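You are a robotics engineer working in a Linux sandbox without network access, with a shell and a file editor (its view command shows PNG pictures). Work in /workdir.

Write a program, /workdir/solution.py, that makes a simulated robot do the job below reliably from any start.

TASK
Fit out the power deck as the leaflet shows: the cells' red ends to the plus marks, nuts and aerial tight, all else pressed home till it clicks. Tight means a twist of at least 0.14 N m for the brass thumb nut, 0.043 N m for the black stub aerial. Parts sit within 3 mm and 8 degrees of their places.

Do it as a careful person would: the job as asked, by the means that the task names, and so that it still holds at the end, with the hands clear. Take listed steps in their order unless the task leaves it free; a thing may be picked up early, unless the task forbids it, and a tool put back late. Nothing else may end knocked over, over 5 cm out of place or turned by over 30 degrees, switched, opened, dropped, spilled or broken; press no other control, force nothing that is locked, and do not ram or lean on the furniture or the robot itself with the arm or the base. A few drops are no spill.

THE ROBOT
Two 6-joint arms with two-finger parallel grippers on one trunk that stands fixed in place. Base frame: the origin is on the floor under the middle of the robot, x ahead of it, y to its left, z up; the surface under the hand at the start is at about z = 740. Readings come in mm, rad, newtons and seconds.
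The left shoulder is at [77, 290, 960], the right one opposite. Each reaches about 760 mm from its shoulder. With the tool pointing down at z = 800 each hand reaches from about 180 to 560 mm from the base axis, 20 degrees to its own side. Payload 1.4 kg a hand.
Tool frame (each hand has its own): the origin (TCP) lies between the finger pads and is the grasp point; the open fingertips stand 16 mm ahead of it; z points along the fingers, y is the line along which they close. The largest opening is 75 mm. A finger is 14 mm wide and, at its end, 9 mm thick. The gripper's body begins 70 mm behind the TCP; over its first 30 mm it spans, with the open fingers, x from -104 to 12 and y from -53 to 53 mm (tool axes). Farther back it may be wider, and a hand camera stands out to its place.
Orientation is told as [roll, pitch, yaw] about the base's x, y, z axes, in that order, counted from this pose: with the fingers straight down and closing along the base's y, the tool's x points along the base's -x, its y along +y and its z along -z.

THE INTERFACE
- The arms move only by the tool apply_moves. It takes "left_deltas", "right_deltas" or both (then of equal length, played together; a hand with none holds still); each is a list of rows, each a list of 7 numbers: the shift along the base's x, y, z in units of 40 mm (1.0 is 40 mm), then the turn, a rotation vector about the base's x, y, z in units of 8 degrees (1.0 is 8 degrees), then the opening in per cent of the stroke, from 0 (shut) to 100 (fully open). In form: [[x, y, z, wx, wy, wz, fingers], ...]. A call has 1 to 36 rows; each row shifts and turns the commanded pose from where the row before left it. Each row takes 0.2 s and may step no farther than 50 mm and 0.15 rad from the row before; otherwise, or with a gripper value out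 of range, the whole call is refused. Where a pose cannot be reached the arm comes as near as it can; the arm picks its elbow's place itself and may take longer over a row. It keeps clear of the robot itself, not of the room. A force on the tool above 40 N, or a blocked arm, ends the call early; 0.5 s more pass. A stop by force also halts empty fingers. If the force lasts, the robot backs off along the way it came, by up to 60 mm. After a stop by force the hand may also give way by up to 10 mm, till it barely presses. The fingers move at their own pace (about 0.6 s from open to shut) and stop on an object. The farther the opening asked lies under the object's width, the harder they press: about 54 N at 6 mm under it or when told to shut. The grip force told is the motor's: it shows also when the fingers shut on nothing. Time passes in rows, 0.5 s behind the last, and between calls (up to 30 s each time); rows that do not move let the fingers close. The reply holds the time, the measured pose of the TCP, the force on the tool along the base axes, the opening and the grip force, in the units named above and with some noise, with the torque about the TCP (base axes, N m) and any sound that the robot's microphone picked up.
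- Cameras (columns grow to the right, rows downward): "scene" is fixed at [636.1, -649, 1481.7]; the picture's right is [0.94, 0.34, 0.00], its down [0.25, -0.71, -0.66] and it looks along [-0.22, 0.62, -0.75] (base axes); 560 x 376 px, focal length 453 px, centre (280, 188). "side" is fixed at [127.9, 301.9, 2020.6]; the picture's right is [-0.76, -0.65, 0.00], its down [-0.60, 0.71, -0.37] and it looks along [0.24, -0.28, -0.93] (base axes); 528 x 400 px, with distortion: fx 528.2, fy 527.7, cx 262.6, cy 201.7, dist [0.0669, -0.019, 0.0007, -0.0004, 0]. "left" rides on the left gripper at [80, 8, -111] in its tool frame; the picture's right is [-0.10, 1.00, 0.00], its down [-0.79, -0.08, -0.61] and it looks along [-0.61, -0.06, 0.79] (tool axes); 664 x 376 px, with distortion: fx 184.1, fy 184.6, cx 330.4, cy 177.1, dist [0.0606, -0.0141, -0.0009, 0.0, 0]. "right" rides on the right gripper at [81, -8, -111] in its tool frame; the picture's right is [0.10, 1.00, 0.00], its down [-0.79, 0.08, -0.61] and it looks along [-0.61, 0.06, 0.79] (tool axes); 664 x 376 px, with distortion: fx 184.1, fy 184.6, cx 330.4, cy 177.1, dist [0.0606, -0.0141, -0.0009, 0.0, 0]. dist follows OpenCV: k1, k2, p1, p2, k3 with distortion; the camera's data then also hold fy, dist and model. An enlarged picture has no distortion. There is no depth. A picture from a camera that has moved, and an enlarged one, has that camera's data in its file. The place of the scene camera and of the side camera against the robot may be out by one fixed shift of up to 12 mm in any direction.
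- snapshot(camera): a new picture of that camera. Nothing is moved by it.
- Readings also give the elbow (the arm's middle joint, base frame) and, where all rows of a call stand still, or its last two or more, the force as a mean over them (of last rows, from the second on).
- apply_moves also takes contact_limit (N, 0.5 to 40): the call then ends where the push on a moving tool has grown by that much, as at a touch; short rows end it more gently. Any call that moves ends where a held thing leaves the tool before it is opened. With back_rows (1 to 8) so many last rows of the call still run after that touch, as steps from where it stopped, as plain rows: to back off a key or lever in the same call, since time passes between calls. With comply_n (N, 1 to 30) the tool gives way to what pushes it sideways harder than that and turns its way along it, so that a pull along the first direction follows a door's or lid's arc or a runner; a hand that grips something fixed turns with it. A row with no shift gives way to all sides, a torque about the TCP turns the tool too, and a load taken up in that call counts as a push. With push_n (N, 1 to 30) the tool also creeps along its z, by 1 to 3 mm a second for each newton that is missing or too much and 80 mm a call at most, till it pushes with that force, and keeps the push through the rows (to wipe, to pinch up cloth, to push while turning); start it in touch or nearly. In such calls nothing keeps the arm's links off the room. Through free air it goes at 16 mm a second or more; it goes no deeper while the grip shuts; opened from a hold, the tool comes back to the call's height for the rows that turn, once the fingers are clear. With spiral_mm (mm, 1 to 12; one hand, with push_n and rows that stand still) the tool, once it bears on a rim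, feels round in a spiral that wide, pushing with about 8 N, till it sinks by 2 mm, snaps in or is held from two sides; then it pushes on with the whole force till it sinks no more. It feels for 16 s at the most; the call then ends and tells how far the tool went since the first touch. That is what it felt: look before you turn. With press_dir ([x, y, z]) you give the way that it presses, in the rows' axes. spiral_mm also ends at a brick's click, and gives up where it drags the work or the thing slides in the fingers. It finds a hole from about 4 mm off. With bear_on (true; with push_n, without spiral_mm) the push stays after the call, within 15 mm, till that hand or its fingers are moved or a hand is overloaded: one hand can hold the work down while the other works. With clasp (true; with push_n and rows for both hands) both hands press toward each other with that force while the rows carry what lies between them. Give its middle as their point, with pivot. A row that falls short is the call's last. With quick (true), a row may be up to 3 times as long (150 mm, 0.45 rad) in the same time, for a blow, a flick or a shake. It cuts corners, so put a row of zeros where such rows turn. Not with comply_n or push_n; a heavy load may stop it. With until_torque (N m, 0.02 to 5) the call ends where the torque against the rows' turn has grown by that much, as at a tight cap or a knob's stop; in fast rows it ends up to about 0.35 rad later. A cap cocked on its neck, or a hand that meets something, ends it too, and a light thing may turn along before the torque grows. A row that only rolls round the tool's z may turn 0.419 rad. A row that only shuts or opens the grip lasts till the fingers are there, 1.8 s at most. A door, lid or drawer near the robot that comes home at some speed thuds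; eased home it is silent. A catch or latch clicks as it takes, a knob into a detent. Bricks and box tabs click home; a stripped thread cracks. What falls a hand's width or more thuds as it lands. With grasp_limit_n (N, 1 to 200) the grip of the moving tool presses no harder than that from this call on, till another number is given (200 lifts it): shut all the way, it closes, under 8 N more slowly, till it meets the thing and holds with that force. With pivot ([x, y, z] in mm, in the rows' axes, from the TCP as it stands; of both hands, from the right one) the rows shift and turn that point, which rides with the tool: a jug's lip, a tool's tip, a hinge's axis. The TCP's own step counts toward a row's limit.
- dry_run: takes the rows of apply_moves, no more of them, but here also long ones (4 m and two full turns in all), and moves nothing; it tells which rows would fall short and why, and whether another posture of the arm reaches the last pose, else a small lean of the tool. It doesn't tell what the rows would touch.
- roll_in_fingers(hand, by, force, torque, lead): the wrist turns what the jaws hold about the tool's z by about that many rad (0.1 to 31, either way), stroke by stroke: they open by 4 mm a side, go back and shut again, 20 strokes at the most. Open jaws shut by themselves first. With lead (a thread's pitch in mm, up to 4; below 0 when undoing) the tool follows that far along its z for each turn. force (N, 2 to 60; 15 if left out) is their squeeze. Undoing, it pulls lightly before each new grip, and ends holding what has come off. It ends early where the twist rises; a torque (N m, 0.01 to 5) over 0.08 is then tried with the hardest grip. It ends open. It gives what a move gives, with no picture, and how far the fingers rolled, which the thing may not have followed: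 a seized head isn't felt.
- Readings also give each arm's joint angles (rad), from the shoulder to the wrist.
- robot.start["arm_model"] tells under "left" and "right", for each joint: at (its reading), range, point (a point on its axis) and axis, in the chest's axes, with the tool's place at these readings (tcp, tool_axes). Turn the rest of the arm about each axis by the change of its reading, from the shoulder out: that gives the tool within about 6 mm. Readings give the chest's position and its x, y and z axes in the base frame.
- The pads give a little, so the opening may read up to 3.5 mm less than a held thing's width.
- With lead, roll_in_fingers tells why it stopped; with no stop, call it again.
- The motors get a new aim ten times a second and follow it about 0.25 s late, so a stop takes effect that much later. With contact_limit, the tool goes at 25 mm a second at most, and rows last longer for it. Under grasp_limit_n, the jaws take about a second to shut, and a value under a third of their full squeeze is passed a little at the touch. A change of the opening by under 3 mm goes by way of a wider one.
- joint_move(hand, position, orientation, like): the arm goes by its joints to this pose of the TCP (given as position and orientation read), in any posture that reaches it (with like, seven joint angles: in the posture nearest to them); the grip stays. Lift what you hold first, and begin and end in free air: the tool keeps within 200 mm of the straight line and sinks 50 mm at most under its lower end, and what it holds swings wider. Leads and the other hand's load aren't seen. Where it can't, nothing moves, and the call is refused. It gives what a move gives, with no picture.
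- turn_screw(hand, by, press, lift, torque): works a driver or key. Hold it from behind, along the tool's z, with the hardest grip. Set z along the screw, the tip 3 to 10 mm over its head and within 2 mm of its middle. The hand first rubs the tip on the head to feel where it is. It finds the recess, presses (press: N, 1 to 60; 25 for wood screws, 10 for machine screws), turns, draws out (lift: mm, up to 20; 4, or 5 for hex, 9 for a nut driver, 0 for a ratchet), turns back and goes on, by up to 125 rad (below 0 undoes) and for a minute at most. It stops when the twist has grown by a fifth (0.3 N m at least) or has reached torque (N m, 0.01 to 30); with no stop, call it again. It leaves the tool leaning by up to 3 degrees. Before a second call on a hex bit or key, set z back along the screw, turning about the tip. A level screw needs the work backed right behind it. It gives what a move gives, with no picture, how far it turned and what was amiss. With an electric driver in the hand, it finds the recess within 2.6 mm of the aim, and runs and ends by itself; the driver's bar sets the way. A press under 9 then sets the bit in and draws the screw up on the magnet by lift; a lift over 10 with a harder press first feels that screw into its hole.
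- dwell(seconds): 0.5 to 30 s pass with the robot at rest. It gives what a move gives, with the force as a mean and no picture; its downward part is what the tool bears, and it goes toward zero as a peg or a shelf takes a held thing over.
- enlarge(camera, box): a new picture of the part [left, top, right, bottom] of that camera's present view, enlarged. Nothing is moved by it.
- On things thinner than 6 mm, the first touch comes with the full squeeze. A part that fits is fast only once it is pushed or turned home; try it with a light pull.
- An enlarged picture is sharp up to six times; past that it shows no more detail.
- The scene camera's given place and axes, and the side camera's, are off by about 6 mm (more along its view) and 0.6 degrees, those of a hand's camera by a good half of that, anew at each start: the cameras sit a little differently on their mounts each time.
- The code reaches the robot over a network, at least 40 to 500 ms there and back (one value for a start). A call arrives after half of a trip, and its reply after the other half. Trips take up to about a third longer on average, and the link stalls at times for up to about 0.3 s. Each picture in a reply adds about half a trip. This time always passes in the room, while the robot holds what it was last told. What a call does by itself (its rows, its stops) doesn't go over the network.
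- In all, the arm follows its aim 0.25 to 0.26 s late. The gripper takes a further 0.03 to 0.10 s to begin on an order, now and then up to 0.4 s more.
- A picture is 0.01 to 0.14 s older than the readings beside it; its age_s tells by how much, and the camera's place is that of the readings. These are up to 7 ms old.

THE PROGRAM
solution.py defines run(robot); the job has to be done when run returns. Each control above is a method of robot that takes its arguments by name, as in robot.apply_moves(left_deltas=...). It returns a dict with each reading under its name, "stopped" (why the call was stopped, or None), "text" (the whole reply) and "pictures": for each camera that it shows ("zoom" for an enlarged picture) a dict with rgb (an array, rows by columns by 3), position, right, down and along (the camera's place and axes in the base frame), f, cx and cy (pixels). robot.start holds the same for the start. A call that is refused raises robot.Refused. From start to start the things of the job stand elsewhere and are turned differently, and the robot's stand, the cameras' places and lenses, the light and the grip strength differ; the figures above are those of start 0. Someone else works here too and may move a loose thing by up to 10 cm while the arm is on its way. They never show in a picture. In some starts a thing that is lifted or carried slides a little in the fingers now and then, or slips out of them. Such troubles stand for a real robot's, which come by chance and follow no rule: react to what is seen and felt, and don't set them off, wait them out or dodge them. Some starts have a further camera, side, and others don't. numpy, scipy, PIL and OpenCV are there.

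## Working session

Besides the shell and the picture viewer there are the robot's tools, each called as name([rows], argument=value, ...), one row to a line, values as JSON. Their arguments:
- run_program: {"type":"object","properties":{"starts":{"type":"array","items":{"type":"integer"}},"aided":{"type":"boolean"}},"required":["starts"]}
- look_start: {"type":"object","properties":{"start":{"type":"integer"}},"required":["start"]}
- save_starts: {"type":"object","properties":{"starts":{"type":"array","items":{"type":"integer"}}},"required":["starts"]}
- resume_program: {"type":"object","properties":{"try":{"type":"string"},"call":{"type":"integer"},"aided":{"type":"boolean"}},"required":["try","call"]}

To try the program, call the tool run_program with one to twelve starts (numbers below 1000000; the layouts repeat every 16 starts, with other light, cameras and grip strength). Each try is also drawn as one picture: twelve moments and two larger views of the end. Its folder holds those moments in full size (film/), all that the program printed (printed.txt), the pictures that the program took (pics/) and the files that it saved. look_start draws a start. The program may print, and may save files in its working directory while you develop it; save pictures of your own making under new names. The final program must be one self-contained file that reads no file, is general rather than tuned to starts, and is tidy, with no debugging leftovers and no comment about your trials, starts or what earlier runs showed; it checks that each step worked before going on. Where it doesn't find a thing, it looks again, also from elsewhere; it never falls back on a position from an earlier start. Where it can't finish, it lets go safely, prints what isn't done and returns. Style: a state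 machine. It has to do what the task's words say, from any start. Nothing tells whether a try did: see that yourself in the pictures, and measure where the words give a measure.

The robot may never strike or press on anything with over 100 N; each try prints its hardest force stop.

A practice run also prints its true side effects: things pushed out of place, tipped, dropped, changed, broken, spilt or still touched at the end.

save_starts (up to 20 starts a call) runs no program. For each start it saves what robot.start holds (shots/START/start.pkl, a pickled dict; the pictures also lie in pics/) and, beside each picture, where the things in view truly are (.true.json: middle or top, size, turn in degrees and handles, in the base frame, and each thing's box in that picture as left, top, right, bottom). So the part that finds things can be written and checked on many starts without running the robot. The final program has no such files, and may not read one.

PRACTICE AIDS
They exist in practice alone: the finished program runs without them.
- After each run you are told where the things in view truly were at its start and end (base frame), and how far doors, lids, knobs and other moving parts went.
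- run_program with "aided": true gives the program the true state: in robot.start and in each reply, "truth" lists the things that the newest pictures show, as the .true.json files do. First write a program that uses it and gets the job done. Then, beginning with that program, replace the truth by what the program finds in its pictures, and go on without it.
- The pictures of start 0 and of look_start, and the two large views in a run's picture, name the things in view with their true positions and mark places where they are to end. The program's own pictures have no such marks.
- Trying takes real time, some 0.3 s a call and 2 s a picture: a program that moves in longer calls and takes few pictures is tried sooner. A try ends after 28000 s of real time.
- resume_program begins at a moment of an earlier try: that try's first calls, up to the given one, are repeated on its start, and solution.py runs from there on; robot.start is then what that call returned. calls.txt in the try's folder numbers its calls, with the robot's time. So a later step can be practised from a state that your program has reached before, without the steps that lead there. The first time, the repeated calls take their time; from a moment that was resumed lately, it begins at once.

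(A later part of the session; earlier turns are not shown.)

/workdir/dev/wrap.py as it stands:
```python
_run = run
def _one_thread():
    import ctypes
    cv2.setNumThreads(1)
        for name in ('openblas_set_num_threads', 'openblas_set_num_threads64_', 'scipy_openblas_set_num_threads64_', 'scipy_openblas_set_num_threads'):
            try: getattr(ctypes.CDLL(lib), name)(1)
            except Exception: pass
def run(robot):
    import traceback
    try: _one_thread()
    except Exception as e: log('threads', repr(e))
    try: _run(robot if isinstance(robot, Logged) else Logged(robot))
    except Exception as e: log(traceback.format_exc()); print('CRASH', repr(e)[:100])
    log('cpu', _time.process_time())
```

```bash
cd /workdir; cat src/e_kit.py src/g_find.py
```

```text
# ---------------------------------------------------------------------------
# The kit. Each part's frame has its origin under its middle and lies parallel
# to the deck's once the part is seated. The deck's origin is on its plate,
# with x toward the arming socket and y toward the board's side.
# ---------------------------------------------------------------------------

DECK_Z = TABLE_Z + 9


def deck_solids():
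    faint = dict(rounding=0.4, trust=0.45)
    solids = [box(0, 0, 220, 100, -5, 0, CREAM, 0.4), box(0, 0, 256, 110, -9, -5, SLATE, **faint)]
    for s in (1, -1):
        solids += [box(0, s * 52.8, 24, 5.2, -5, 3.2, SLATE, **faint), box(s * 112.8, 0, 5.2, 16, -5, 3.2, SLATE, **faint),
                   spot(s * 122, 0, 7, -4.3, STEEL, 0.3), patch(-23, s * 17, 9, 9, 0.05, RED),
                   box(-88, s * 39.7, 15.4, 15.4, 0, 23.3, CREAM, **faint), box(-66, s * 17, 56, 10, 0, 4.3, CREAM, **faint),
                   cylinder(-88, s * 39.7, 3.8, 21.3, 29.1, BRASS, 1.2, sides=12, crease=0)]
        for t in (1, -1):
            solids += [box(t * 103.8, s * 52.8, 14.5, 5.2, -5, 3.2, SLATE, **faint),
                       box(t * 112.8, s * 45.8, 5.2, 19.2, -5, 3.2, SLATE, **faint),
                       box(-66 + t * 35.05, s * 17, 3.3, 18, 0, 19.8, CREAM, **faint)]
            solids += [box(-66 + t * 24, s * 17 + u * 10.9, 5.8, 2.9, 0, 16, CREAM, **faint) for u in (1, -1)]
    solids += [cylinder(x, y, 8, 0, 8, CREAM, sides=16, **faint) for x, y in ((-6, 41), (46, 41), (98, 41), (46, 0))]
    for x in (-6, 98):
        solids += [cylinder(x, 0, 10, 0, 8, CREAM, sides=16, **faint), cylinder(x, 0, 4.8, 8, 16.5, STEEL, sides=12, **faint)]
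    solids += [cylinder(x, -33, 3.8, -1, 5.7, BRASS, 1.0, sides=12, crease=0) for x in (20, 40)]
    return solids + socket(74, -33, 19.35, 12.35, 0, 7, YELLOW, 2.3, 1.0)


def board_solids():
    solids = [box(0, 0, 119.9, 57.9, 0, 1.7, GREEN), cylinder(52, 18, 7.7, 1.7, 10.5, SLATE, 0.4, sides=16)]
    solids += [spot(x, -19, 6, 1.7, SLATE) for x in (-52, 52)]
    for x, y, width, depth in ((-44, 14, 15.7, 21.7), (-14, 14, 15.7, 21.7), (26, 14, 27.3, 17.3), (22, -17, 17.3, 15.3)):
        solids += socket(x, y, width, depth, 1.7, 8.75, BLACK, 2.3, 1.15)
    for x, colour in ((-26, RED), (-4, BLUE)):
        solids += socket(x, -16, 7.8, 20.8, 1.7, 8.7, colour, 2.8, 1.5)
    return solids


def nut_solids():
    return [cylinder(0, 0, 22.2, 9.3, 17.7, BRASS, 0.4, sides=32), cylinder(0, 0, 10.8, 0, 9.8, BRASS, 0.4),
            spot(0, 0, 5.8, 17.7, BLACK, 0.7)]


def cell_solids():
    lying = pose([0, 0, 9], rot_y(90 * DEG))
    return [s.placed(lying) for s in (cylinder(0, 0, 18, -32.4, 30.6, TEAL, 0.4, sides=32),
                                      cylinder(0, 0, 18.1, 19.4, 30.5, RED, sides=32, crease=1),
                                      cylinder(0, 0, 6, 29.6, 32.4, STEEL, sides=12, trust=0.3))]


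def clamp_solids():
    return [box(0, 0, 16, 94, 0, 10.6, ORANGE, 0.7)]


def charger_solids():
    return [box(0, 0, 22, 12, 0, 7.4, BLACK), box(0, 0, 31.8, 21.9, 7.4, 8.8, GREEN),
            box(9.45, 0, 14.7, 13.9, 8.8, 16.1, STEEL, 0.6), box(-8, 0, 10, 10, 8.8, 15.5, SLATE, 1.5)]


def driver_solids():
    return [box(0, 0, 10, 16, 0, 7.4, BLACK), box(0, 0, 16, 21.9, 7.4, 8.8, PURPLE),
            box(0, 0, 13.9, 13.9, 8.8, 9.6, STEEL, trust=0.4),
            *[box(i * 3.2, 0, 1.1, 13.9, 9.3, 19.9, STEEL, trust=0.6) for i in range(-2, 3)]]


def relay_solids():
    return [box(0, 0, 12, 10, 0, 7.5, BLACK), box(0, 0, 17.8, 15.8, 7.2, 25, BLACK, 0.9)]


def fuse_solids(colour):
    return [box(0, 0, 5.4, 18.9, 7.5, 19.9, colour, 0.6), *[box(0, y, 0.8, 5, 0, 7.8, STEEL) for y in (-4.75, 4.75)]]


def receiver_solids():
    return [box(0, 0, 35.65, 21.8, 0, 14.95, GREY, 1.6), cylinder(8.9, 0, 5.75, 14, 19.9, BRASS, 0.7, sides=16),
            patch(-7.9, 0, 15.85, 13.85, 15, WHITE)]


def link_solids():
    around, rings = np.arange(8) * math.pi / 4, []
    for a, z in [(0, 20.2), *[(a, 27.1) for a in np.linspace(0, math.pi, 7)], (math.pi, 20.2)]:
        radius = 4.6 + 1.8 * np.cos(around)
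        rings.append(np.c_[radius * math.cos(a), 1.8 * np.sin(around), z + radius * math.sin(a)])
    return [box(0, 0, 14.15, 7.1, 0, 7.6, YELLOW), box(0, 0, 19.1, 12, 7.3, 21, YELLOW, 1.0),
            *[Solid(a, b, RED, smooth=True, trust=0.4, crease=0) for a, b in zip(rings, rings[1:])]]


def aerial_solids():
    return [cylinder(0, 0, 14.4, 0, 8.5, BRASS, 0.3, crease=0.6), cylinder(0, 0, 13.8, 8.5, 22.8, BLACK, crease=0),
            cylinder(0, 0, 13.8, 22.8, 31.3, BLACK, top=5.3, crease=0),
            cylinder(0, 0, 5.6, 30.3, 62.6, BLACK, 0.6, top=4.65, sides=12, crease=0)]


def stand_solids():
    return [box(0, 0, 124, 63.5, 0, 8, GREY), *[patch(x, 0, 2, 15, 8, BLACK) for x in (20, 48)],
            *[box(x, y, 6, 3, 8, 12, GREY, trust=0.4) for x in (-50, -6) for y in (-27.8, -8.1, 8.1, 27.8)]]


def rest_solids():
    return [box(x, 0, 8, 64, 0, 10, WOOD) for x in (-36, 36)] + [box(0, 0, 64, 12, 0, 10, WOOD)]


def finger_solids(gap, sections, rounding=0.0):
    """Both fingers in the tool's frame, from sections (z, front x, back x, inner y, outer y)."""
    solids = []
    for s in (1, -1):
        rings = [[(x, s * (gap / 2 + y), z) for x, y in ((back, inner), (front, inner), (front, outer), (back, outer))]
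                 for z, front, back, inner, outer in sections]
        solids += [Solid(a, b, SLATE, rounding, crease=0) for a, b in zip(rings, rings[1:])]
    return solids


def fingertips(gap):
    """The ends of the fingers, exactly as they show."""
    shape = Shape(finger_solids(gap, [(15.1, 6.1, -4.45, 0.8, 2.27), (-4, 6.15, -22.3, 1.0, 5.63)], 0.85), 0.35)
    shape.trust *= shape.points[:, 2] > -2.5
    return shape


@functools.lru_cache(None)
def hand_in_view(gap):
    """What of the gripper is in its own camera's way."""
    sections = (16, 7, -5.3, 0, 3.1), (-13, 7.2, -31, 0.2, 8), (-48, 8.3, -61.2, 2, 21), (-64, 9, -102, 2, 23)
    return Shape(finger_solids(gap, sections) + [box(-46, 0, 116, 110, -105, -64, SLATE), box(-44, 0, 70, 80, -210, -100, SLATE)], 50)


@functools.lru_cache(None)
def gripper(gap):
    """The room taken by the fingers, the gripper's body, the wrist and the camera on its rod."""
    steps = (16, 4.5, 7, -7, 9), (4.5, -13, 7.5, -31, 9.5), (-13, -30, 8.5, -46, 15), (-30, -48, 10, -62, 22), (-48, -62, 12, -104, 26)
    fingers = [box((front + back) / 2, s * (gap + thick) / 2, front - back, thick, start, end, SLATE)
               for end, start, front, back, thick in steps for s in (1, -1)]
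    camera = box(0, 0, 28, 46, -28, 1, SLATE).placed(pose([80, 0, -111], rot_y(-37.5 * DEG)))
    return Shape(fingers + [box(-46, 0, 122, 114, -105, -62, SLATE), box(-44, 0, 76, 86, -210, -100, SLATE),
                            box(35, 0, 100, 34, -150, -124, SLATE), camera], 50)


class Kind:
    """A kind of thing: its shape, how it lies about, where the fingers can pinch it and how it goes in.

    `fold` is how often a turn about z brings it back to itself (0: always). A pinch is the axis along which the
    fingers close, and the middle and size of the box that they close on. Above `floor` a seated part is free to grip.
    It meets its guides `entry` mm above its seat and is surely in them below `caught`. It is pressed home at `button`.
    """

    def __init__(self, name, solids, fold, pinches=(), floor=0.0, entry=7.0, caught=None, button=None, thread=None,
                 lying=None, raised=0.0):
        self.name, self.shape, self.fold, self.thread = name, Shape(solids, 0.8), fold, thread
        self.floor, self.entry, self.caught = floor, entry, caught or entry - 2.7
        self.pinches = [(axis, np.array(middle, float), np.array(size, float)) for axis, middle, size in pinches]
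        low, high = self.shape.corners.min(0), self.shape.corners.max(0)
        self.middle, self.radius, self.top = (low + high) / 2, norm(high - low) / 2, high[2]
        self.button = button or (0, 0, self.top)
        self.bounds = box(*self.middle[:2], *(high - low)[:2], low[2], high[2], GREY)
        self.symmetries = [pose(turn=rot_z(k * 2 * math.pi / (fold or 24))) for k in range(fold or 24)]
        self.usual = self.posture(np.eye(3) if lying is None else lying, raised)
        self.at_rest = self.posture(np.eye(3)) if raised else self.usual

    @property
    def clicks(self):
        return self is not BOARD and not self.thread

    def lowest(self, where):
        return min(apply(where, solid.rings)[..., 2].min() - solid.rounding for solid in self.shape.solids)

    def posture(self, turn, raised=0.0):
        rest = pose(-turn @ self.middle, turn)
        rest[2, 3] += raised - self.lowest(rest)
        fold = self.fold if abs(turn[2, 2]) > 0.99 else 1
        count = math.ceil(max(24, 1.25 * self.radius) / fold) if fold else 1
        return Posture(self.shape, rest, np.arange(count) * 2 * math.pi / count / (fold or 1))

    def postures(self):
        """The ways in which the part can come to rest on the table, the proper one first."""
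        points = [solid.rings.reshape(-1, 3) for solid in self.shape.solids]
        centre = np.average([p.mean(0) for p in points], axis=0, weights=[spatial.ConvexHull(p).volume for p in points])
        faces = spatial.ConvexHull(self.shape.corners - centre).equations
        faces = faces[np.argsort(-faces[:, 3])]
        stable = ((faces[:, :3] * -faces[:, 3:]) @ faces[:, :3].T + faces[:, 3] < 1e-3).all(1) & (faces[:, 3] > 2.2 * faces[0, 3])
        found = [self.at_rest]
        for up in -faces[stable & (self is not CELL), :3]:
            up = up if self.fold else np.array([norm(up[:2]), 0, up[2]])
            if all(other.rest[2, :3] @ turn[:3, :3] @ up < math.cos(12 * DEG) for other in found for turn in self.symmetries):
                found.append(self.posture(rot_y(-math.acos(np.clip(up[2], -1, 1))) @ rot_z(-math.atan2(up[1], up[0]))))
        return found


class Thread:
    """How a part is screwed down: the width that the fingers close on, their squeeze in newtons as the threads meet
    and for the last turn, and the twist in N m that is asked for."""

    def __init__(self, width, starting_grip, final_grip, tight):
        self.width, self.starting_grip, self.final_grip, self.tight = width, starting_grip, final_grip, tight


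class Seat:
    """Where a part belongs: on the deck itself, or on the part in another seat. `beside` is a free spot as high."""

    def __init__(self, kind, place, on=None, beside=(0, 0, 0)):
        self.kind, self.pose, self.on, self.beside = kind, pose(place), on, beside


X, Y = 0, 1
DECK = Kind('deck', deck_solids(), 1)
STAND = Kind('stand', stand_solids(), 1)
STAND_BASE = Shape(stand_solids()[:1])
REST = Kind('board rest', rest_solids(), 2)
BOARD = Kind('board', board_solids(), 1, [(Y, (22, -1, 5.2), (17, 47.3, 7)), (X, (-29, 14, 5.2), (45.7, 21, 7))], 1.7, 8.5, 2.5,
             button=(-4, -16, 8.7), raised=10)
NUT = Kind('thumb nut', nut_solids(), 0, [(Y, (0, 0, 13.5), (5, 22.2, 8.4))], 10.3, 6.8, 5.5, thread=Thread(22.2, 12, 200, 0.14))
CELL = Kind('cell', cell_solids(), 1, [(Y, (0, 0, 9), (16, 18, 9))], 2, 15.5)
CLAMP = Kind('clamp', clamp_solids(), 2, [(X, (0, 0, 5.3), (16, 16, 10))], 0.5, 5.8)
CHARGER = Kind('charger', charger_solids(), 1, [(Y, (7, 0, 12.4), (10, 13.9, 7)), (X, (1.9, 0, 12.2), (29.8, 9, 6.4))], 8.8)
DRIVER = Kind('driver', driver_solids(), 2, [(axis, (0, 0, 14.6), (13.9, 13.9, 10.5)) for axis in (X, Y)], 8.8)
RELAY = Kind('relay', relay_solids(), 2, [(axis, (0, 0, 16), (17.8, 15.8, 17)) for axis in (X, Y)], 8)
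FUSES = RED_FUSE, BLUE_FUSE = [
    Kind(name, fuse_solids(colour), 2, [(Y, (0, 0, 13.7), (5.4, 18.9, 12.4))], 4, lying=rot_y(90 * DEG))
    for name, colour in (('red fuse', RED), ('blue fuse', BLUE))]
RECEIVER = Kind('receiver', receiver_solids(), 1, [(Y, (0, 0, 8.5), (16, 21.8, 11)), (X, (0, 0, 8.5), (35.7, 16, 11))], 3, 5.7,
                button=(-9, 0, 15))
LINK = Kind('arming link', link_solids(), 2, [(axis, (0, 0, 14), (19.1, 12, 12)) for axis in (Y, X)], 7.5)
AERIAL = Kind('aerial', aerial_solids(), 0, [(Y, (0, 0, 15), (4, 13.8, 14))], 8.5, 5, 3.8, thread=Thread(13.8, 8, 38, 0.043))

# The leaflet, step by step
BOARD_SEAT, RECEIVER_SEAT = Seat(BOARD, (46, 19, 8)), Seat(RECEIVER, (30, -33, 0))
LEAFLET = [[BOARD_SEAT],
           [Seat(NUT, (-6, 0, 9.7), beside=(12.5, 0, 0)), Seat(NUT, (98, 0, 9.7), beside=(-12.5, 0, 0))],
           [Seat(CELL, (-66, 17, 4.3)), Seat(CELL, (-66, -17, 4.3))],
           [Seat(CLAMP, (-88, 0, 23.3))],
           [Seat(CHARGER, (26, 14, 1.7), BOARD_SEAT), *[Seat(DRIVER, (x, 14, 1.7), BOARD_SEAT) for x in (-44, -14)]],
           [Seat(BLUE_FUSE, (-4, -16, 1.7), BOARD_SEAT), Seat(RED_FUSE, (-26, -16, 1.7), BOARD_SEAT),
            Seat(RELAY, (22, -17, 1.7), BOARD_SEAT)],
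           [RECEIVER_SEAT],
           [Seat(LINK, (74, -33, 0)), Seat(AERIAL, (9, 0, 15.1), RECEIVER_SEAT, beside=(-17, 0, 0))]]
SEATS = [seat for step in LEAFLET for seat in step]
KINDS = list(dict.fromkeys(seat.kind for seat in SEATS))

# Upright faces of the jig that a fuse's blades can be pushed against: x points out of each
WALLS = [pose(place, rot_z(facing * DEG)) for z in (-3, -1.2) for s in (1, -1) for place, facing in (
    *[((x, s * 55.4, z), s * 90) for x in (-106, 0, 106)], *[((s * 115.4, y, z), 90 - s * 90) for y in (-45.8, 45.8)])]


# ---------------------------------------------------------------------------
# Finding things
# ---------------------------------------------------------------------------

SURE = 0.55
ON_TABLE = np.linalg.inv(spread(np.eye(4), [4, 4, 3], [2.5, 2.5, 8]))


class Thing:
    """Something on the bench: its pose, the covariance of that, and how well it matched when last seen."""

    def __init__(self, kind, where, covariance=ON_TABLE, quality=1.0):
        self.kind, self.pose, self.covariance, self.quality = kind, where, covariance, quality
        self.examined = False

    @property
    def middle(self):
        return apply(self.pose, self.kind.middle)

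    def near(self, other, margin=0.0):
        return norm(other.middle - self.middle) < other.kind.radius + self.kind.radius + margin

    def settled(self):
        """The thing set level, if it is all but level in one of its postures."""
        up = self.pose[2, :3]
        rest = max((posture.rest[2, :3] for posture in self.kind.postures), key=lambda other: other @ up)
        if rest @ up < math.cos(6 * DEG) and self.kind is not CELL:
            return self
        turn = rot(np.cross(rest, up))
        turn = self.pose[:3, :3] @ (turn @ rot(np.cross(rest, turn.T @ up)))
        return Thing(self.kind, pose(self.middle - turn @ self.kind.middle, turn), self.covariance, self.quality)

    def flipped(self):
        """The thing turned end for end where it lies."""
        return Thing(self.kind, turned_about(self.middle, rot_z(math.pi)) @ self.pose, self.covariance, self.quality)

    def blocker(self, camera, margin=0.5):
        return self.kind.shape, inv(camera) @ self.pose, margin


class Load(Thing):
    """A part between the fingers, with its pose in the tool's frame; `gauged` once a touch has shown its depth."""

    def __init__(self, kind, where, width):
        super().__init__(kind, where)
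        self.width, self.gauged = width, False

    @property
    def tilt(self):
        """The angle between the fingers and the way in which the part goes in."""
        return math.acos(np.clip(-self.pose[2, 2], -1, 1))

    def update(self, seen, camera):
        """Take in a sighting. A gauged part keeps its depth, unless it has slid."""
        sight, change = unit(seen[:3, 3] - camera[:3, 3]), seen[:3, 3] - self.pose[:3, 3]
        self.gauged = self.gauged and norm(np.cross(sight, change)) < 1.5
        self.pose = shifted(seen, -sight * (change @ sight) * self.gauged)


class Match:
    """A thing fitted to a view near where it was thought to be; with `search`, anywhere that its covariance allows."""

    def __init__(self, view, thing, blockers=(), search=False):
        shape, picture, axes = thing.kind.shape, view.picture, np.kron(np.eye(2), view.camera[:3, :3])
        blockers = view.blockers + list(blockers)
        guess, covariance = inv(view.camera) @ thing.pose, axes.T @ thing.covariance @ axes
        information = np.linalg.inv(covariance)
        self.fit = fit = (locate(picture, shape, guess, covariance, blockers) if search else
                          Fit(picture, shape, guess, guess, information, blockers, (8, 5, 3), 300))
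        self.thing = Thing(thing.kind, view.camera @ fit.pose, thing.covariance, 0.0)
        self.agreement = self.likeness = 0.0
        if fit.count < 30:
            return
        self.thing.covariance = axes @ np.linalg.inv(np.linalg.inv(fit.doubt(0.4, 0.5)) + information) @ axes.T
        surface, solids = shape.surface_from(inv(fit.pose)[:3, 3], 150)
        pixels, shown = picture.pixels(apply(fit.pose, surface)), view.at(view.free, apply(self.thing.pose, surface))
        colours = view.cues.likeness(shape.colours[solids], picture.sample(pixels[None])[0])
        self.agreement = fit.score ** 1.5 * min(1, 0.2 + colours[shown].sum() / max(shown.sum(), 1))
        self.inside, self.around = view.masks(shape, fit.pose)
        if len(self.around):
            solid = min(1.0, 1.35 - view.table.flat[self.inside].mean())
            self.likeness = self.agreement * picture.contains(pixels, 14).mean() * shown.mean() ** 0.5 * solid
            rim = picture.soft.reshape(-1, 3)[self.around]
            unlike = view.cues.likeness(np.unique(shape.colours)[:, None], rim).max(0) < 0.5
            self.stands_out = 0.7 * unlike * (self.likeness > 0.8)

    def rate(self, explained):
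        """The quality of the match: a thing also has to end where its shape does."""
        if self.likeness:
            ends = np.maximum(explained.flat[self.around], self.stands_out).mean()
            self.thing.quality = self.likeness * min(1.0, ends + 0.05) ** 2
        return self.thing.quality


class View:
    """A picture of the bench from a known place, with masks of what is free to see and of the bare table."""

    def __init__(self, picture, camera, deck, blockers, hidden):
        self.picture, self.camera, self.blockers, self.free = picture, camera, blockers, ~hidden
        self.cues = Cues(picture, 2, 16, hidden)
        red, green, blue = np.moveaxis(cv2.medianBlur(picture.rgb.clip(0, 255).astype(np.uint8), 7).astype(np.float32), 2, 0)
        light = red + green + blue + 1
        warmth, plain = (red - blue) / light, np.abs(green / light - 0.33) < 0.04
        table_or_mat = plain & (((warmth > 0.08) & (warmth < 0.28)) | ((warmth < -0.13) & (warmth > -0.28)))
        light /= np.median(light[table_or_mat]) if table_or_mat.mean() > 0.02 else 350
        pixels = np.mgrid[:picture.size[1], :picture.size[0]][::-1].transpose(1, 2, 0)
        in_front = apply(inv(deck), ground(picture, camera, pixels))[..., 1] < 220
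        bare = (table_or_mat & (light > 0.45)) | (plain & (np.abs(warmth) < 0.13) & (light > 1.05) & in_front)
        _, labels, sizes, _ = cv2.connectedComponentsWithStats(bare.astype(np.uint8), connectivity=4)
        self.bare = bare & (sizes[labels, cv2.CC_STAT_AREA] > 2500)
        self.table, self.explained = self.bare & table_or_mat, self.bare | hidden

    def at(self, mask, points, border=0):
        """A mask's values where these points show; false outside the picture."""
        pixels = np.round(self.picture.pixels(apply(inv(self.camera), points))).astype(int)
        x, y = np.moveaxis(np.clip(pixels, 0, self.picture.size - 1), -1, 0)
        return self.picture.contains(pixels, border) & mask[y, x]

    def masks(self, shape, where):
        """The pixels of a shape and those of a narrow band round it, as flat indices."""
        inside = self.picture.covered([(shape, where, 0)]).astype(np.uint8)
        inner, outer = (cv2.dilate(inside, np.ones((2 * round(mm * self.picture.f / where[2, 3]) + 1,) * 2)) for mm in (2, 5))
        return np.flatnonzero(inside), np.flatnonzero(outer > inner)

    def explain(self, thing):
        self.explained |= self.picture.covered([thing.blocker(self.camera, 2.5)])

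    def candidates(self, postures):
        """Rough matches of (kind, posture) pairs wherever the picture shows something not yet explained."""
        picture, found = self.picture, []
        step = self.cues.shrink * (2 * self.cues.reach + 1)
        busy = cv2.blur((~self.explained).astype(np.float32), (step + 10, step + 10))
        for pixel in np.mgrid[step // 2:picture.size[0]:step, step // 3:picture.size[1]:step].reshape(2, -1).T:
            if busy[pixel[1], pixel[0]] < 0.01 or norm(ground(picture, self.camera, pixel) - self.camera[:3, 3]) > 800:
                continue
            for kind, posture in postures:
                score, where = posture.match(self.cues, self.camera, pixel)
                if score > 0.13:
                    found.append(Thing(kind, where, ON_TABLE, score))
        kept = []
        for thing in sorted(found, key=lambda thing: -thing.quality):
            rivals = [other for other in kept if norm(other.middle - thing.middle) < 0.8 * other.kind.radius]
            if not any(other.kind is thing.kind or other.quality > 3.5 * thing.quality for other in rivals):
                _, around = self.masks(thing.kind.shape, inv(self.camera) @ thing.pose)
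                if len(around) and self.explained.flat[around].mean() > (0.1 if thing.quality > 0.35 else 0.45):
                    kept.append(thing)
        return kept

    def find(self, postures):
        """The things that the picture shows, each pixel going to the best match."""
        matches, found = [Match(self, thing) for thing in self.candidates(postures)], []
        taken = np.zeros(self.free.size, bool)
        while matches:
            best = max(matches, key=lambda match: match.rate(self.explained))
            if best.thing.quality < 0.3:
                break
            found.append(best.thing)
            if best.thing.quality > 0.5:
                self.explain(best.thing)
            taken[best.inside] |= best.thing.kind is not STAND
            matches = [m for m in matches if m is not best and m.likeness and taken[m.inside].mean() < 0.4]
        return found
```

```bash
cd /workdir; sed -n 268,299p src/k_job.py; cat dev/ed.py dev/t3.py dev/var.py dev/wrap.py dev/x_run.py dev/log.py; cat dev/fake.py
```

```text
        part.slant = 0.6 if part.slant <= 0 else -0.6
        return self.choose

    def approach(self):
        """Bring the open fingers near the part and measure it from there."""
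        bench, move, hand, thing = self.bench, self.move, self.move.hand, self.thing
        hand.opening = move.grasp.opening
        self.travel(hand, move.start @ move.grasp.tool @ pose([0, 0, -34]))
        view = bench.view(hand, thing.middle, 70 + 2 * thing.kind.radius)
        others = [other.blocker(view.camera) for other in bench.things if other is not thing and other.near(thing, 20)]
        expected = Thing(thing.kind, move.start)
        match = Match(view, expected, others, search=True)
        log('close', match.agreement, match.fit.score, difference(move.start, match.thing.pose) / [1, 1, 1, DEG, DEG, DEG], 'lowest', thing.kind.lowest(match.thing.pose) - TABLE_Z)  # dev
        other_way = Match(view, expected.flipped(), others, search=True) if match.agreement < 0.7 else match
        if other_way.agreement > max(0.5, match.agreement + 0.1):
            thing.pose = other_way.thing.settled().pose
            return self.plan
        if match.agreement < 0.35:
            self.part.mishaps.append((hand, move.start @ move.grasp.tool))
            bench.doubted.append(thing)
            return self.choose
        thing.pose = move.start = match.thing.settled().pose
        for seat, symmetry in itertools.product(self.part.seats, thing.kind.symmetries):
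            offset = difference(bench.goal(seat) @ symmetry, thing.pose)
            if norm(offset[:2]) < 2 and offset[2] < thing.kind.entry and norm(offset[3:]) < 9 * DEG and self.part.pushes < 3:
                move.goal, move.seat, self.part.placed = bench.goal(seat) @ symmetry, seat, True
                bench.things.remove(thing)
                return self.inspect
        return self.pick

    def pick(self):
        move, hand, grasp = self.move, self.move.hand, self.move.grasp
def sub(f,a,b,c=1):
    f='/workdir/'+f; s=open(f).read(); assert a in s,(f,a); open(f,'w').write(s.replace(a,b,c))
def between(f,a,b,new):
    f='/workdir/'+f; s=open(f).read(); i=s.index(a); j=s.index(b,i) if b else len(s); open(f,'w').write(s[:i]+new+s[j:])
# experiment: subsets and variants by start number, skip a part on failure, time limit
import re as _re
def setup(self, robot):
    global START, T0, ONLY, SKIPPED, LIMIT, TRIES
    START=int(_re.findall(r'start(\d+)',_os.getcwd())[-1]) if 'start' in _os.getcwd() else int(_re.findall(r'(\d+)',_os.getcwd())[-1])
    T0=_time.time(); SKIPPED=[]; ONLY=KINDS; LIMIT=3300; TRIES=6
    variant(START); log('variant',START,_os.getcwd(),[k.name for k in ONLY],PIVOT_GRIP,AERIAL.thread.starting_grip)
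Job.setup=setup
Job.empty_seats=property(lambda j:[s for s in SEATS if (not j.bench or s not in j.bench.fitted) and s.kind in ONLY and s not in SKIPPED and _time.time()-T0<LIMIT])
def give_up(self,why):
    log('GIVE UP',why); print('skip:',why)
    if self.part is None or len(SKIPPED)>4: return None
    for h in self.hands:
        if h.held: h.held=None; h.grip(h.gap+8); h.shift([0,0,30])
    SKIPPED.append(self.part.seats[0]); self.part=self.move=None; self.troubles=0
    return self.choose
Job.give_up=give_up
def _limited(f,test):
    def g(self):
        if test(self.part) or _time.time()-T0>LIMIT+200: return self.give_up('many tries')
        return f(self)
    g.__name__=f.__name__; return g
Job.plan=_limited(Job.plan,lambda p:p.tries>TRIES); Job.replan=_limited(Job.replan,lambda p:p.tries>TRIES+1); Job.search=_limited(Job.search,lambda p:p.searches>1)
_calibrate=Job.calibrate
def calibrate(self):
    state=_calibrate(self)
    if self.sought: self.sought={k:n for k,n in self.sought.items() if k in ONLY}
    return state
Job.calibrate=calibrate
def variant(n):
    global LIMIT, TRIES
    LIMIT=6000; TRIES=7
_run = run
def _one_thread():
    import ctypes
    cv2.setNumThreads(1)
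        for name in ('openblas_set_num_threads', 'openblas_set_num_threads64_', 'scipy_openblas_set_num_threads64_', 'scipy_openblas_set_num_threads'):
            try: getattr(ctypes.CDLL(lib), name)(1)
            except Exception: pass
def run(robot):
    import traceback
    try: _one_thread()
    except Exception as e: log('threads', repr(e))
    try: _run(robot if isinstance(robot, Logged) else Logged(robot))
    except Exception as e: log(traceback.format_exc()); print('CRASH', repr(e)[:100])
    log('cpu', _time.process_time())
# dev driver: logs states, keeps a pickled job for resume_program
import io as _io, os as _os, zlib as _zlib, base64 as _b64
_SEATS = list(SEATS)
class _P(_pickle.Pickler):
    def persistent_id(s, o):
        if isinstance(o, Logged): return ('robot',)
        if isinstance(o, Kind): return ('kind', o.name)
        if isinstance(o, Shape): return ('shape',)
        if isinstance(o, Seat): return ('seat', _SEATS.index(o))
        if isinstance(o, Posture): return ('none',)
        if isinstance(o, type) and o.__module__ == __name__: return ('class', o.__name__)
        if isinstance(o, np.ndarray) and o.dtype == np.uint8 and o.ndim == 3: return ('zeros', o.shape)
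    def reducer_override(s, o):
        return NotImplemented
def _dump(job, state):
    b = _io.BytesIO(); places = job.bench.places; job.bench.places = None
    _P(b).dump((job, state.__name__)); job.bench.places = places
    with open('states.pkl', 'ab') as f: _pickle.dump((_R[0].n - 1, state.__name__, job.part and job.part.kind.name, _zlib.compress(b.getvalue())), f)
def _load(robot, blob):
    kinds = {k.name: k for k in globals().values() if isinstance(k, Kind)}
    class U(_pickle.Unpickler):
        def persistent_load(s, p):
            return robot if p[0] == 'robot' else _SEATS[p[1]] if p[0] == 'seat' else kinds[p[1]] if p[0] == 'kind' else globals()[p[1]] if p[0] == 'class' else np.zeros(p[1], np.uint8) if p[0] == 'zeros' else None
    job, name = U(_io.BytesIO(_zlib.decompress(blob))).load()
    job.bench.places = Bench(job.bench.deck).places; job.bench.set_fitted(None, None)
    fresh = Job.__new__(Job); fresh.__dict__.update(_fresh(robot, job)); fresh.__dict__.update({k: v for k, v in job.__dict__.items() if k != 'postures'})
    return fresh, name
def _fresh(robot, job):
    global Hand
    H = Hand; Hand = lambda *a: None
    try: return Job(robot).__dict__
    finally: Hand = H
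RESUME = None
def _begin(robot):
    if RESUME is None:
        job = Job(robot); return job, job.find_deck
    job, name = _load(robot, _b64.b64decode(RESUME)); return job, getattr(job, name)
def BIAS(grasp): return 0.0
def run(robot):
    job, state = _begin(robot)
    if hasattr(job, 'setup'): job.setup(robot)
    while state:
        name = getattr(state, '__name__', 'recover')
        if job.bench and name not in ('survey', 'recover'): _dump(job, state)
        if name == 'choose': log('== choose  t', max(h.time for h in job.hands), 'cpu', round(_time.process_time()))
        try: state = state()
        except (Trouble, robot.Refused) as trouble: state = functools.partial(job.recover, trouble)
        except Exception as e:
            import traceback; log(traceback.format_exc()); print('CRASH', repr(e)[:80]); job.troubles += 10; state = functools.partial(job.recover, e)
    log('END', job.failure, [s.kind.name for s in job.empty_seats], 'ear', job.ear.clicks, job.ear.pops); print('END', job.failure, len(job.empty_seats))


# ---- development only ----
import pickle as _pickle, time as _time
np.set_printoptions(precision=2, suppress=True, linewidth=200)
_LOG = None; _R = [None]
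def log(*a):
    global _LOG
    if _LOG is None: _LOG = open('dbg.txt', 'w', buffering=1)
    if a and isinstance(a[0], str) and a[0] == 'sight':
        _, h, fit, guess = a; d = difference(guess, fit.pose)
        if fit.count: d = motion_at(fit.pose[:3, :3] @ fit.outline.points.mean(0)) @ d
        a = ('sight', h.side, 'score %.2f' % fit.score, fit.count, d[:3], d[3:] / DEG)
    print(_R[0].n - 1 if _R[0] else '', *[round(x, 2) if isinstance(x, float) else x for x in a], file=_LOG)
def keep(tag, **things):
    with open('keep.pkl', 'ab') as f: _pickle.dump((_R[0].n - 1, tag, things), f)
class Logged:
    def __init__(self, robot):
        self._r = robot; self.Refused = robot.Refused; self.start = robot.start; self.log = []; self.n = 0
        self.f = open('log.pkl', 'wb'); _R[0] = self
        self._put('start', {}, robot.start, 0)
    def _put(self, name, kw, r, dt):
        r2 = dict(r); r2['pictures'] = {c: {k: v for k, v in p.items() if k != 'rgb'} for c, p in r.get('pictures', {}).items()}
        _pickle.dump((self.n, name, kw, r2, dt), self.f); self.f.flush(); self.n += 1
    def __getattr__(self, name):
        def call(**kw):
            t = _time.time()
            r = getattr(self._r, name)(**kw)
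            self._put(name, kw, r, _time.time() - t)
            return r
        return call
# logic test without the simulator: the world is as the program believes it
import sys,os; os.makedirs('/tmp/fake',exist_ok=True)
exec(open('/workdir/dev/st.py').read()); import json,time
LAY={int(k):v for k,v in json.load(open('/workdir/dev/layouts.json')).items()}
DK={n:(380,40,-90) for n in range(16)}; DK.update({0:(380,-60,-90),6:(330,-110,-90),9:(380,-110,-90),12:(346,262,-45),**{k:(330,-10,-90) for k in (3,4,10,11,15)}})
NAMES={'green main board':BOARD,'brass thumb nut':NUT,'teal round cell':CELL,'orange cell clamp':CLAMP,'finned motor driver':DRIVER,'green charger module':CHARGER,'red fuse':RED_FUSE,'blue fuse':BLUE_FUSE,'black relay':RELAY,'grey radio receiver':RECEIVER,'black stub aerial':AERIAL,'yellow arming link':LINK}
OUT=[]
def log(*a):
    if a[0] in ('plan','replan','pivot','TROUBLE','no plan','  span') or os.environ.get('V'): OUT.append(' '.join(str(round(x,1)) if isinstance(x,float) else str(x) for x in a))
class Fake:
    class Refused(Exception): pass
    def __init__(s,n):
        s.start=pickle.load(open(f'/workdir/shots/{n}/start.pkl','rb')); s.r={k:v for k,v in s.start.items() if k!='pictures'}; s.calls=s.rows=0; s.turned=0
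        s.aim={h:tool_pose(s.r[h+'_position'],s.r[h+'_orientation']) for h in ('left','right')}
    def apply_moves(s,grasp_limit_n=None,**kw):
        (k,rows),=kw.items(); h=k[:-7]; hand=[x for x in s.job.hands if x.side==h][0]; job=s.job; s.calls+=1; s.rows+=len(rows); before=s.aim[h]
        for r in rows:
            assert norm(r[:3])*40<=50 and norm(r[3:6])*8*DEG<=.15,r
            s.aim[h]=moved(s.aim[h],np.r_[np.array(r[:3])*40,np.array(r[3:6])*8*DEG])
            if hand.kinematics.inverse(s.aim[h]) is None: OUT.append('UNREACHABLE ROW')
        p=s.aim[h].copy(); low=apply(p,gripper(20).corners)[:,2].min()-TABLE_Z; rep=dict(s.r,stopped=None,text=''); gap=rows[-1][6]*.75
        if hand.held:
            w=p@hand.held.pose; low=min(low,hand.held.kind.lowest(w)-TABLE_Z)
            if job.move.seat is not None and norm((w-job.move.goal)[:2,3])<4: low=min(low,(w-job.move.goal)[2,3]-(4.5 if hand.held.kind is NUT else 2.5)*bool(hand.held.kind.thread))
            if s.state=='gauge': low=min(low,(w-job.move.goal)[2,3])
        if gap==0 and s.state!='push_home': gap=job.move.grasp.width-1
        s.r['t']+=1.2+.2*len(rows)
        push=max(0,-low); p[2,3]+=push*(1-.16*2.2); T=0.04
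        if push>3 and hand.held and hand.held.kind.clicks and not job.clicked and job.move.seat: rep['heard']='snap'
        if s.state=='screw' and rows[-1][6]==0:
            s.turned-=sum(r[5] for r in rows)*8*DEG
            if s.turned>12: T=0.4 if s.turned>17 else .15; p=turned_about(p[:3,3],rot_z(T/10))@p
        elif s.state!='screw': s.turned=0
        s.r.update({h+'_position':p[:3,3].tolist(),h+'_orientation':Rotation.from_matrix(p[:3,:3]@TOOL_DOWN).as_euler('xyz').tolist(),h+'_finger_gap':gap,h+'_contact_force':[0,0,2.2*push],h+'_wrist_torque':[0,0,T]})
        rep.update(s.r); return rep
class V: camera=np.eye(4); blockers=[]
Bench.view=lambda s,hand,*a,**k:V; Bench.observe=Bench.measure_board=lambda *a:None
class Match:
    def __init__(s,view,thing,*a,**k):
        s.thing=Thing(thing.kind,thing.pose); s.agreement=s.score=s.support=.9; s.fit=s
        if JOB[0].move.stroke and JOB[0].move.hand.held : s.support=-apart(thing.pose,JOB[0].move.hand.tool@inv(JOB[0].move.stroke.after))
JOB=[None]
def world(n):
    r=Fake(n); job=JOB[0]=r.job=Job(r); x,y,a=DK[n]; b=job.bench=Bench(pose([x,y,749],rot_z(a*DEG))); L=apply(inv(b.deck),b.places)
    for h in job.hands: h.model.sightings=[(0,)]*(5 if n!=12 or h.side=='left' else 0)
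    b.ceiling[(L[...,1]<280)&(L[...,1]>-140)&(L[...,0]>-310)&(L[...,0]<330)]=0; b.seen[:]=True
    for t in LAY[n]:
        if t['name'] in NAMES:
            K=NAMES[t['name']]; p=pose([*t['centre'][:2],TABLE_Z],rot_z(t['yaw']*DEG))@K.usual.rest
            if K is CELL: p[2,3]+=t['foot_top_z'][0]-740
            b.things.append(Thing(K,p)); b.ceiling[np.linalg.norm((b.places-t['centre'])[...,:2],axis=2)<K.radius+40]=0
    only=os.environ.get('ONLY')
    if only:
        first=min(i for i,s in enumerate(SEATS) if any(w in s.kind.name for w in only.split(',')))
        for s in SEATS[:first]: b.things.remove(b.loose(s.kind)[0]); b.set_fitted(s,b.goal(s))
        Job.empty_seats=property(lambda j:[s for s in SEATS if s not in j.bench.fitted and any(w in s.kind.name for w in only.split(','))])
    job.sought={}; return r,job
def go(r,job):
    state=job.choose
    while state:
        r.state=getattr(state,'__name__','recover')
        try: state=state()
        except Trouble as e: OUT.append('in '+r.state); state=functools.partial(job.recover,e)
def brief():
    import re
    s=' | '.join(OUT); OUT.clear()
    s=re.sub(r'plan (?:\w+ )?(\w{3,4})\w* ([lr])\w+ tilt ([\d.]+) cost ([\d.]+) seat (None)?[^|]*',lambda m:'%s %s%.0f(%s)%s '%(m[1],m[2].upper(),float(m[3]),m[4],'>' if m[5] else ''),s)
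    s=re.sub(r'pivot wall \[ *([-\d.]+) +([-\d.]+)[^]]*\] lean ([\d.]+) slant ([-\d.]+) by ([\d.]+)[^|]*',lambda m:'P%.0f,%.0f/%.0f/%.0f '%(float(m[1]),float(m[2]),float(m[3]),float(m[5])),s)
    s=re.sub(r'replan tilt ([\d.]+) cost ([\d.]+) (None)?[^|]*',lambda m:'r%.0f(%s)%s '%(float(m[1]),m[2],'>' if m[3] else ''),s)
    return re.sub(r'  span (\d+) \d+',r's\1',s).replace('| ','')
if __name__=='__main__':
  for n in map(int,sys.argv[1:]):
    r,job=world(n); t=time.time(); go(r,job); print(n,'\n'.join(OUT) if os.environ.get('V') else brief(),'calls',r.calls,'rows',r.rows,'t',round(r.r['t']),job.failure,len(job.empty_seats),'%.0fs'%(time.time()-t),flush=True)
```

```bash
cd /workdir; cat src/a_geom.py | grep -A3 "^def \|^[A-Z_, ]* = " | grep -v "^--" | grep -v '^$' | head -120; sed -n '/^class Shape/,$p' src/c_shapes.py; cat dev/st.py
```

```text
TABLE_Z = 740.0
DEG = math.pi / 180
DOWN = np.array([0.0, 0.0, -1.0])
TOOL_DOWN = np.diag([-1.0, 1.0, -1.0])
def rot(vector):
    """The matrix of a rotation vector."""
    angle = math.hypot(*vector) or 1e-12
    x, y, z = (float(part) / angle for part in vector)
def rotvec(matrix):
    return Rotation.from_matrix(matrix[:3, :3]).as_rotvec()
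def rot_x(a):
    return rot([a, 0, 0])
def rot_y(a):
    return rot([0, a, 0])
def rot_z(a):
    return rot([0, 0, a])
def pose(place=(0, 0, 0), turn=None):
    out = np.eye(4)
    out[:3, 3] = place
    if turn is not None:
def inv(p):
    return np.linalg.inv(p)
def apply(p, points):
    return np.asarray(points, float) @ p[:3, :3].T + p[:3, 3]
def shifted(p, by):
    out = p.copy()
    out[:3, 3] += by
    return out
def twist(x):
    """The pose of a shift x[:3] and a rotation vector x[3:6]."""
    return pose(x[:3], rot(x[3:6]))
def untwist(p):
    return np.r_[p[:3, 3], rotvec(p)]
def difference(a, b):
    """Shift and rotation vector, in base axes, that lead from pose a to pose b."""
    return np.r_[b[:3, 3] - a[:3, 3], rotvec(b[:3, :3] @ a[:3, :3].T)]
def apart(a, b):
    """How far two poses are from each other, a turn counting as at 100 mm from its axis."""
    return norm(difference(a, b) * [1, 1, 1, 100, 100, 100])
def moved(p, by):
    return pose(p[:3, 3] + by[:3], rot(by[3:6]) @ p[:3, :3])
def motion_at(lever):
    """The matrix that carries a small shift and turn over to a point `lever` away."""
    out = np.eye(6)
    out[:3, 3:] = np.cross(np.eye(3), lever).T
def yaw_of(p):
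    return math.atan2(p[1, 0], p[0, 0])
def level(p, z):
    """The upright pose at height z that is nearest to p."""
    return pose([*p[:2, 3], z], rot_z(yaw_of(p)))
def at_height(p, camera, z):
    """The pose slid along a camera's line of sight to height z."""
    ray = p[:3, 3] - camera[:3, 3]
    return shifted(p, ray * (z - p[2, 3]) / ray[2])
def norm(v):
    return float(np.linalg.norm(v))
def unit(v):
    return np.asarray(v, float) / norm(v)
def eased(rows):
    """Shares of a way, row by row, that start and end gently."""
    return (1 - np.cos(np.arange(1, rows + 1) * math.pi / rows)) / 2
def turned_about(point, turn):
    return pose(point - turn @ point, turn)
def tool_pose(position, orientation):
    return pose(position, Rotation.from_euler('xyz', orientation).as_matrix() @ TOOL_DOWN)
class Shape:
    """Solids in one frame, with points along their edges to be matched against pictures."""

    def __init__(self, solids, spacing=1.2, counts=None):
        self.solids = solids
        self.corners = np.vstack([s.rings.reshape(-1, 3) for s in solids])
        self.colours = np.array([s.colour for s in solids])
        edges, planes, self.first_plane = [], [], []
        for index, solid in enumerate(solids):
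            normals, (lower, upper) = solid.normals(), solid.rings
            n, sides = len(lower), normals[:-2]
            for a, b, other, crease in ((lower, np.roll(lower, -1, 0), normals[[-2] * n], solid.crease),
                                        (upper, np.roll(upper, -1, 0), normals[[-1] * n], solid.crease),
                                        (lower, upper, np.roll(sides, 1, 0), 0 if solid.smooth else solid.crease)):
                edges.append(np.c_[a, b, sides, other, np.tile([solid.rounding, solid.trust, crease, index], (n, 1))])
            anchors = np.vstack([lower, lower[:1], upper[:1]])
            self.first_plane.append(sum(map(len, planes)))
            planes.append(np.c_[normals, (normals * anchors).sum(1) + 0.55 * solid.rounding - 0.06])
        edges, self.planes = np.vstack(edges), np.vstack(planes)
        lengths = np.linalg.norm(edges[:, 3:6] - edges[:, :3], axis=1)
        self.counts = np.diff(np.round(np.r_[0, np.cumsum(lengths)] / spacing)).astype(int) if counts is None else counts
        which = np.repeat(np.arange(len(edges)), self.counts)
        along = (np.arange(len(which)) - (np.cumsum(self.counts) - self.counts)[which] + 0.5) / self.counts[which]
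        e = edges[which]
        self.points = e[:, :3] + (e[:, 3:6] - e[:, :3]) * along[:, None]
        self.tangents = (e[:, 3:6] - e[:, :3]) / lengths[which, None]
        self.face_a, self.face_b = e[:, 6:9], e[:, 9:12]
        self.rounding, self.trust, self.crease = e[:, 12:15].T
        self.owner = e[:, 15].astype(int)

    def cloud(self):
        """Points all over the shape, for keeping clear of it."""
        size = np.ptp(self.corners, axis=0)
        top, _ = self.surface_from(self.corners.mean(0) + [0, 0, 2000], int(size[0] * size[1] / 14))
        return np.vstack([(self.points + self.rounding[:, None] * (self.face_a + self.face_b) / 2)[::2], top])

    def edges_from(self, eye):
        """Every edge point as it shows from `eye`, its outward direction and its weight (0 if it faces away)."""
        view = eye - self.points
        sees_a, sees_b = (self.face_a * view).sum(1) > 0, (self.face_b * view).sum(1) > 0
        middle = self.face_a + self.face_b
        middle /= np.linalg.norm(middle, axis=1, keepdims=True)
        outward = np.cross(self.tangents, view)
        outward /= np.linalg.norm(outward, axis=1, keepdims=True) * np.where((outward * middle).sum(1) < 0, -1, 1)[:, None]
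        outline = sees_a != sees_b
        points = self.points + self.rounding[:, None] * np.where(outline[:, None], outward, middle)
        return points, outward, self.trust * np.where(outline, 1.0, self.crease * sees_a), outline

    def crossings(self, origins, directions, grow=0.0):
        """Where rays enter and leave each solid, in lengths of their direction vectors."""
        normals = self.planes[:, :3].T.astype(np.float32)
        room = (self.planes[:, 3] + grow).astype(np.float32) - origins.astype(np.float32) @ normals
        speed = directions.astype(np.float32) @ normals
        speed[speed == 0] = 1e-9
        when = room / speed
        return (np.maximum.reduceat(np.where(speed < 0, when, -np.inf), self.first_plane, axis=1),
                np.minimum.reduceat(np.where(speed > 0, when, np.inf), self.first_plane, axis=1))

    def surface_from(self, eye, count):
        """Points scattered over what shows from `eye`, and the solids that they lie on."""
        low, high = self.corners.min(0), self.corners.max(0)
        rays = low + (high - low) * (np.arange(3 * count)[:, None] * [0.8191725, 0.6710436, 0.5497005] % 1) - eye
        enter, leave = self.crossings(eye[None], rays, 0.08)
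        enter = np.where(enter < leave, enter, np.inf)
        hit = np.resize(np.flatnonzero(np.isfinite(enter.min(1))), count)
        return eye + rays[hit] * enter[hit].min(1, keepdims=True), enter[hit].argmin(1)

    def hides(self, points, eye, grow=0.0):
        enter, leave = self.crossings(points, eye - points, grow)
        return ((enter < leave) & (leave > 0.001) & (enter < 1)).any(1)

    def distance(self, points):
        """About how far each point lies outside the shape; negative inside."""
        outside = self.planes.astype(np.float32) @ np.vstack([points.T, -np.ones(len(points))]).astype(np.float32)
        return np.min([part.max(0) for part in np.split(outside, self.first_plane[1:])], axis=0)
import sys,glob,pickle; sys.path.insert(0,'/workdir/dev')
from data import *
for f in sorted(glob.glob('/workdir/src/[a-z]_*.py')): exec(compile(open(f).read(),f,'exec'))
exec(open('/workdir/dev/log.py').read()); exec(open('/workdir/dev/x_run.py').read())
def log(*a):
    if VERBOSE and not (isinstance(a[0],str) and a[0]=='sight'): print(*a)
VERBOSE=True
def states(run):
    out=[]
    with open(f'/workdir/runs/{run}/states.pkl','rb') as f:
        while True:
            try: out.append(pickle.load(f))
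            except EOFError: break
    return out
def job_at(run,call,name=None):
    s=[s for s in states(run) if s[0]<=call and name in (None,s[1])][-1]; print('state',s[:3])
    return _load(None,s[3])[0]
def picture_at(run,n,balance=1.0,P={}):
    if run not in P: P[run]=pictures(run)
    m=dict(P[run][n]['meta']); m['rgb']=rgb(P[run][n]); return Picture(m,balance)
def overlay(p,items,name='/workdir/pics/m.png',scale=1.5):
    im=cv2.resize(p.rgb.clip(0,255).astype(np.uint8),None,fx=scale,fy=scale,interpolation=cv2.INTER_CUBIC)
    for k,(shape,where) in enumerate(items):
        o=Outline(p,shape,where)
        if len(o):
            for x,y in (o.project(where)[1]+.5)*scale: cv2.circle(im,(int(x),int(y)),0,[(255,0,255),(0,255,0),(255,255,0)][k%3],1)
    if name: cv2.imwrite(name,im[:,:,::-1])
    return im
```

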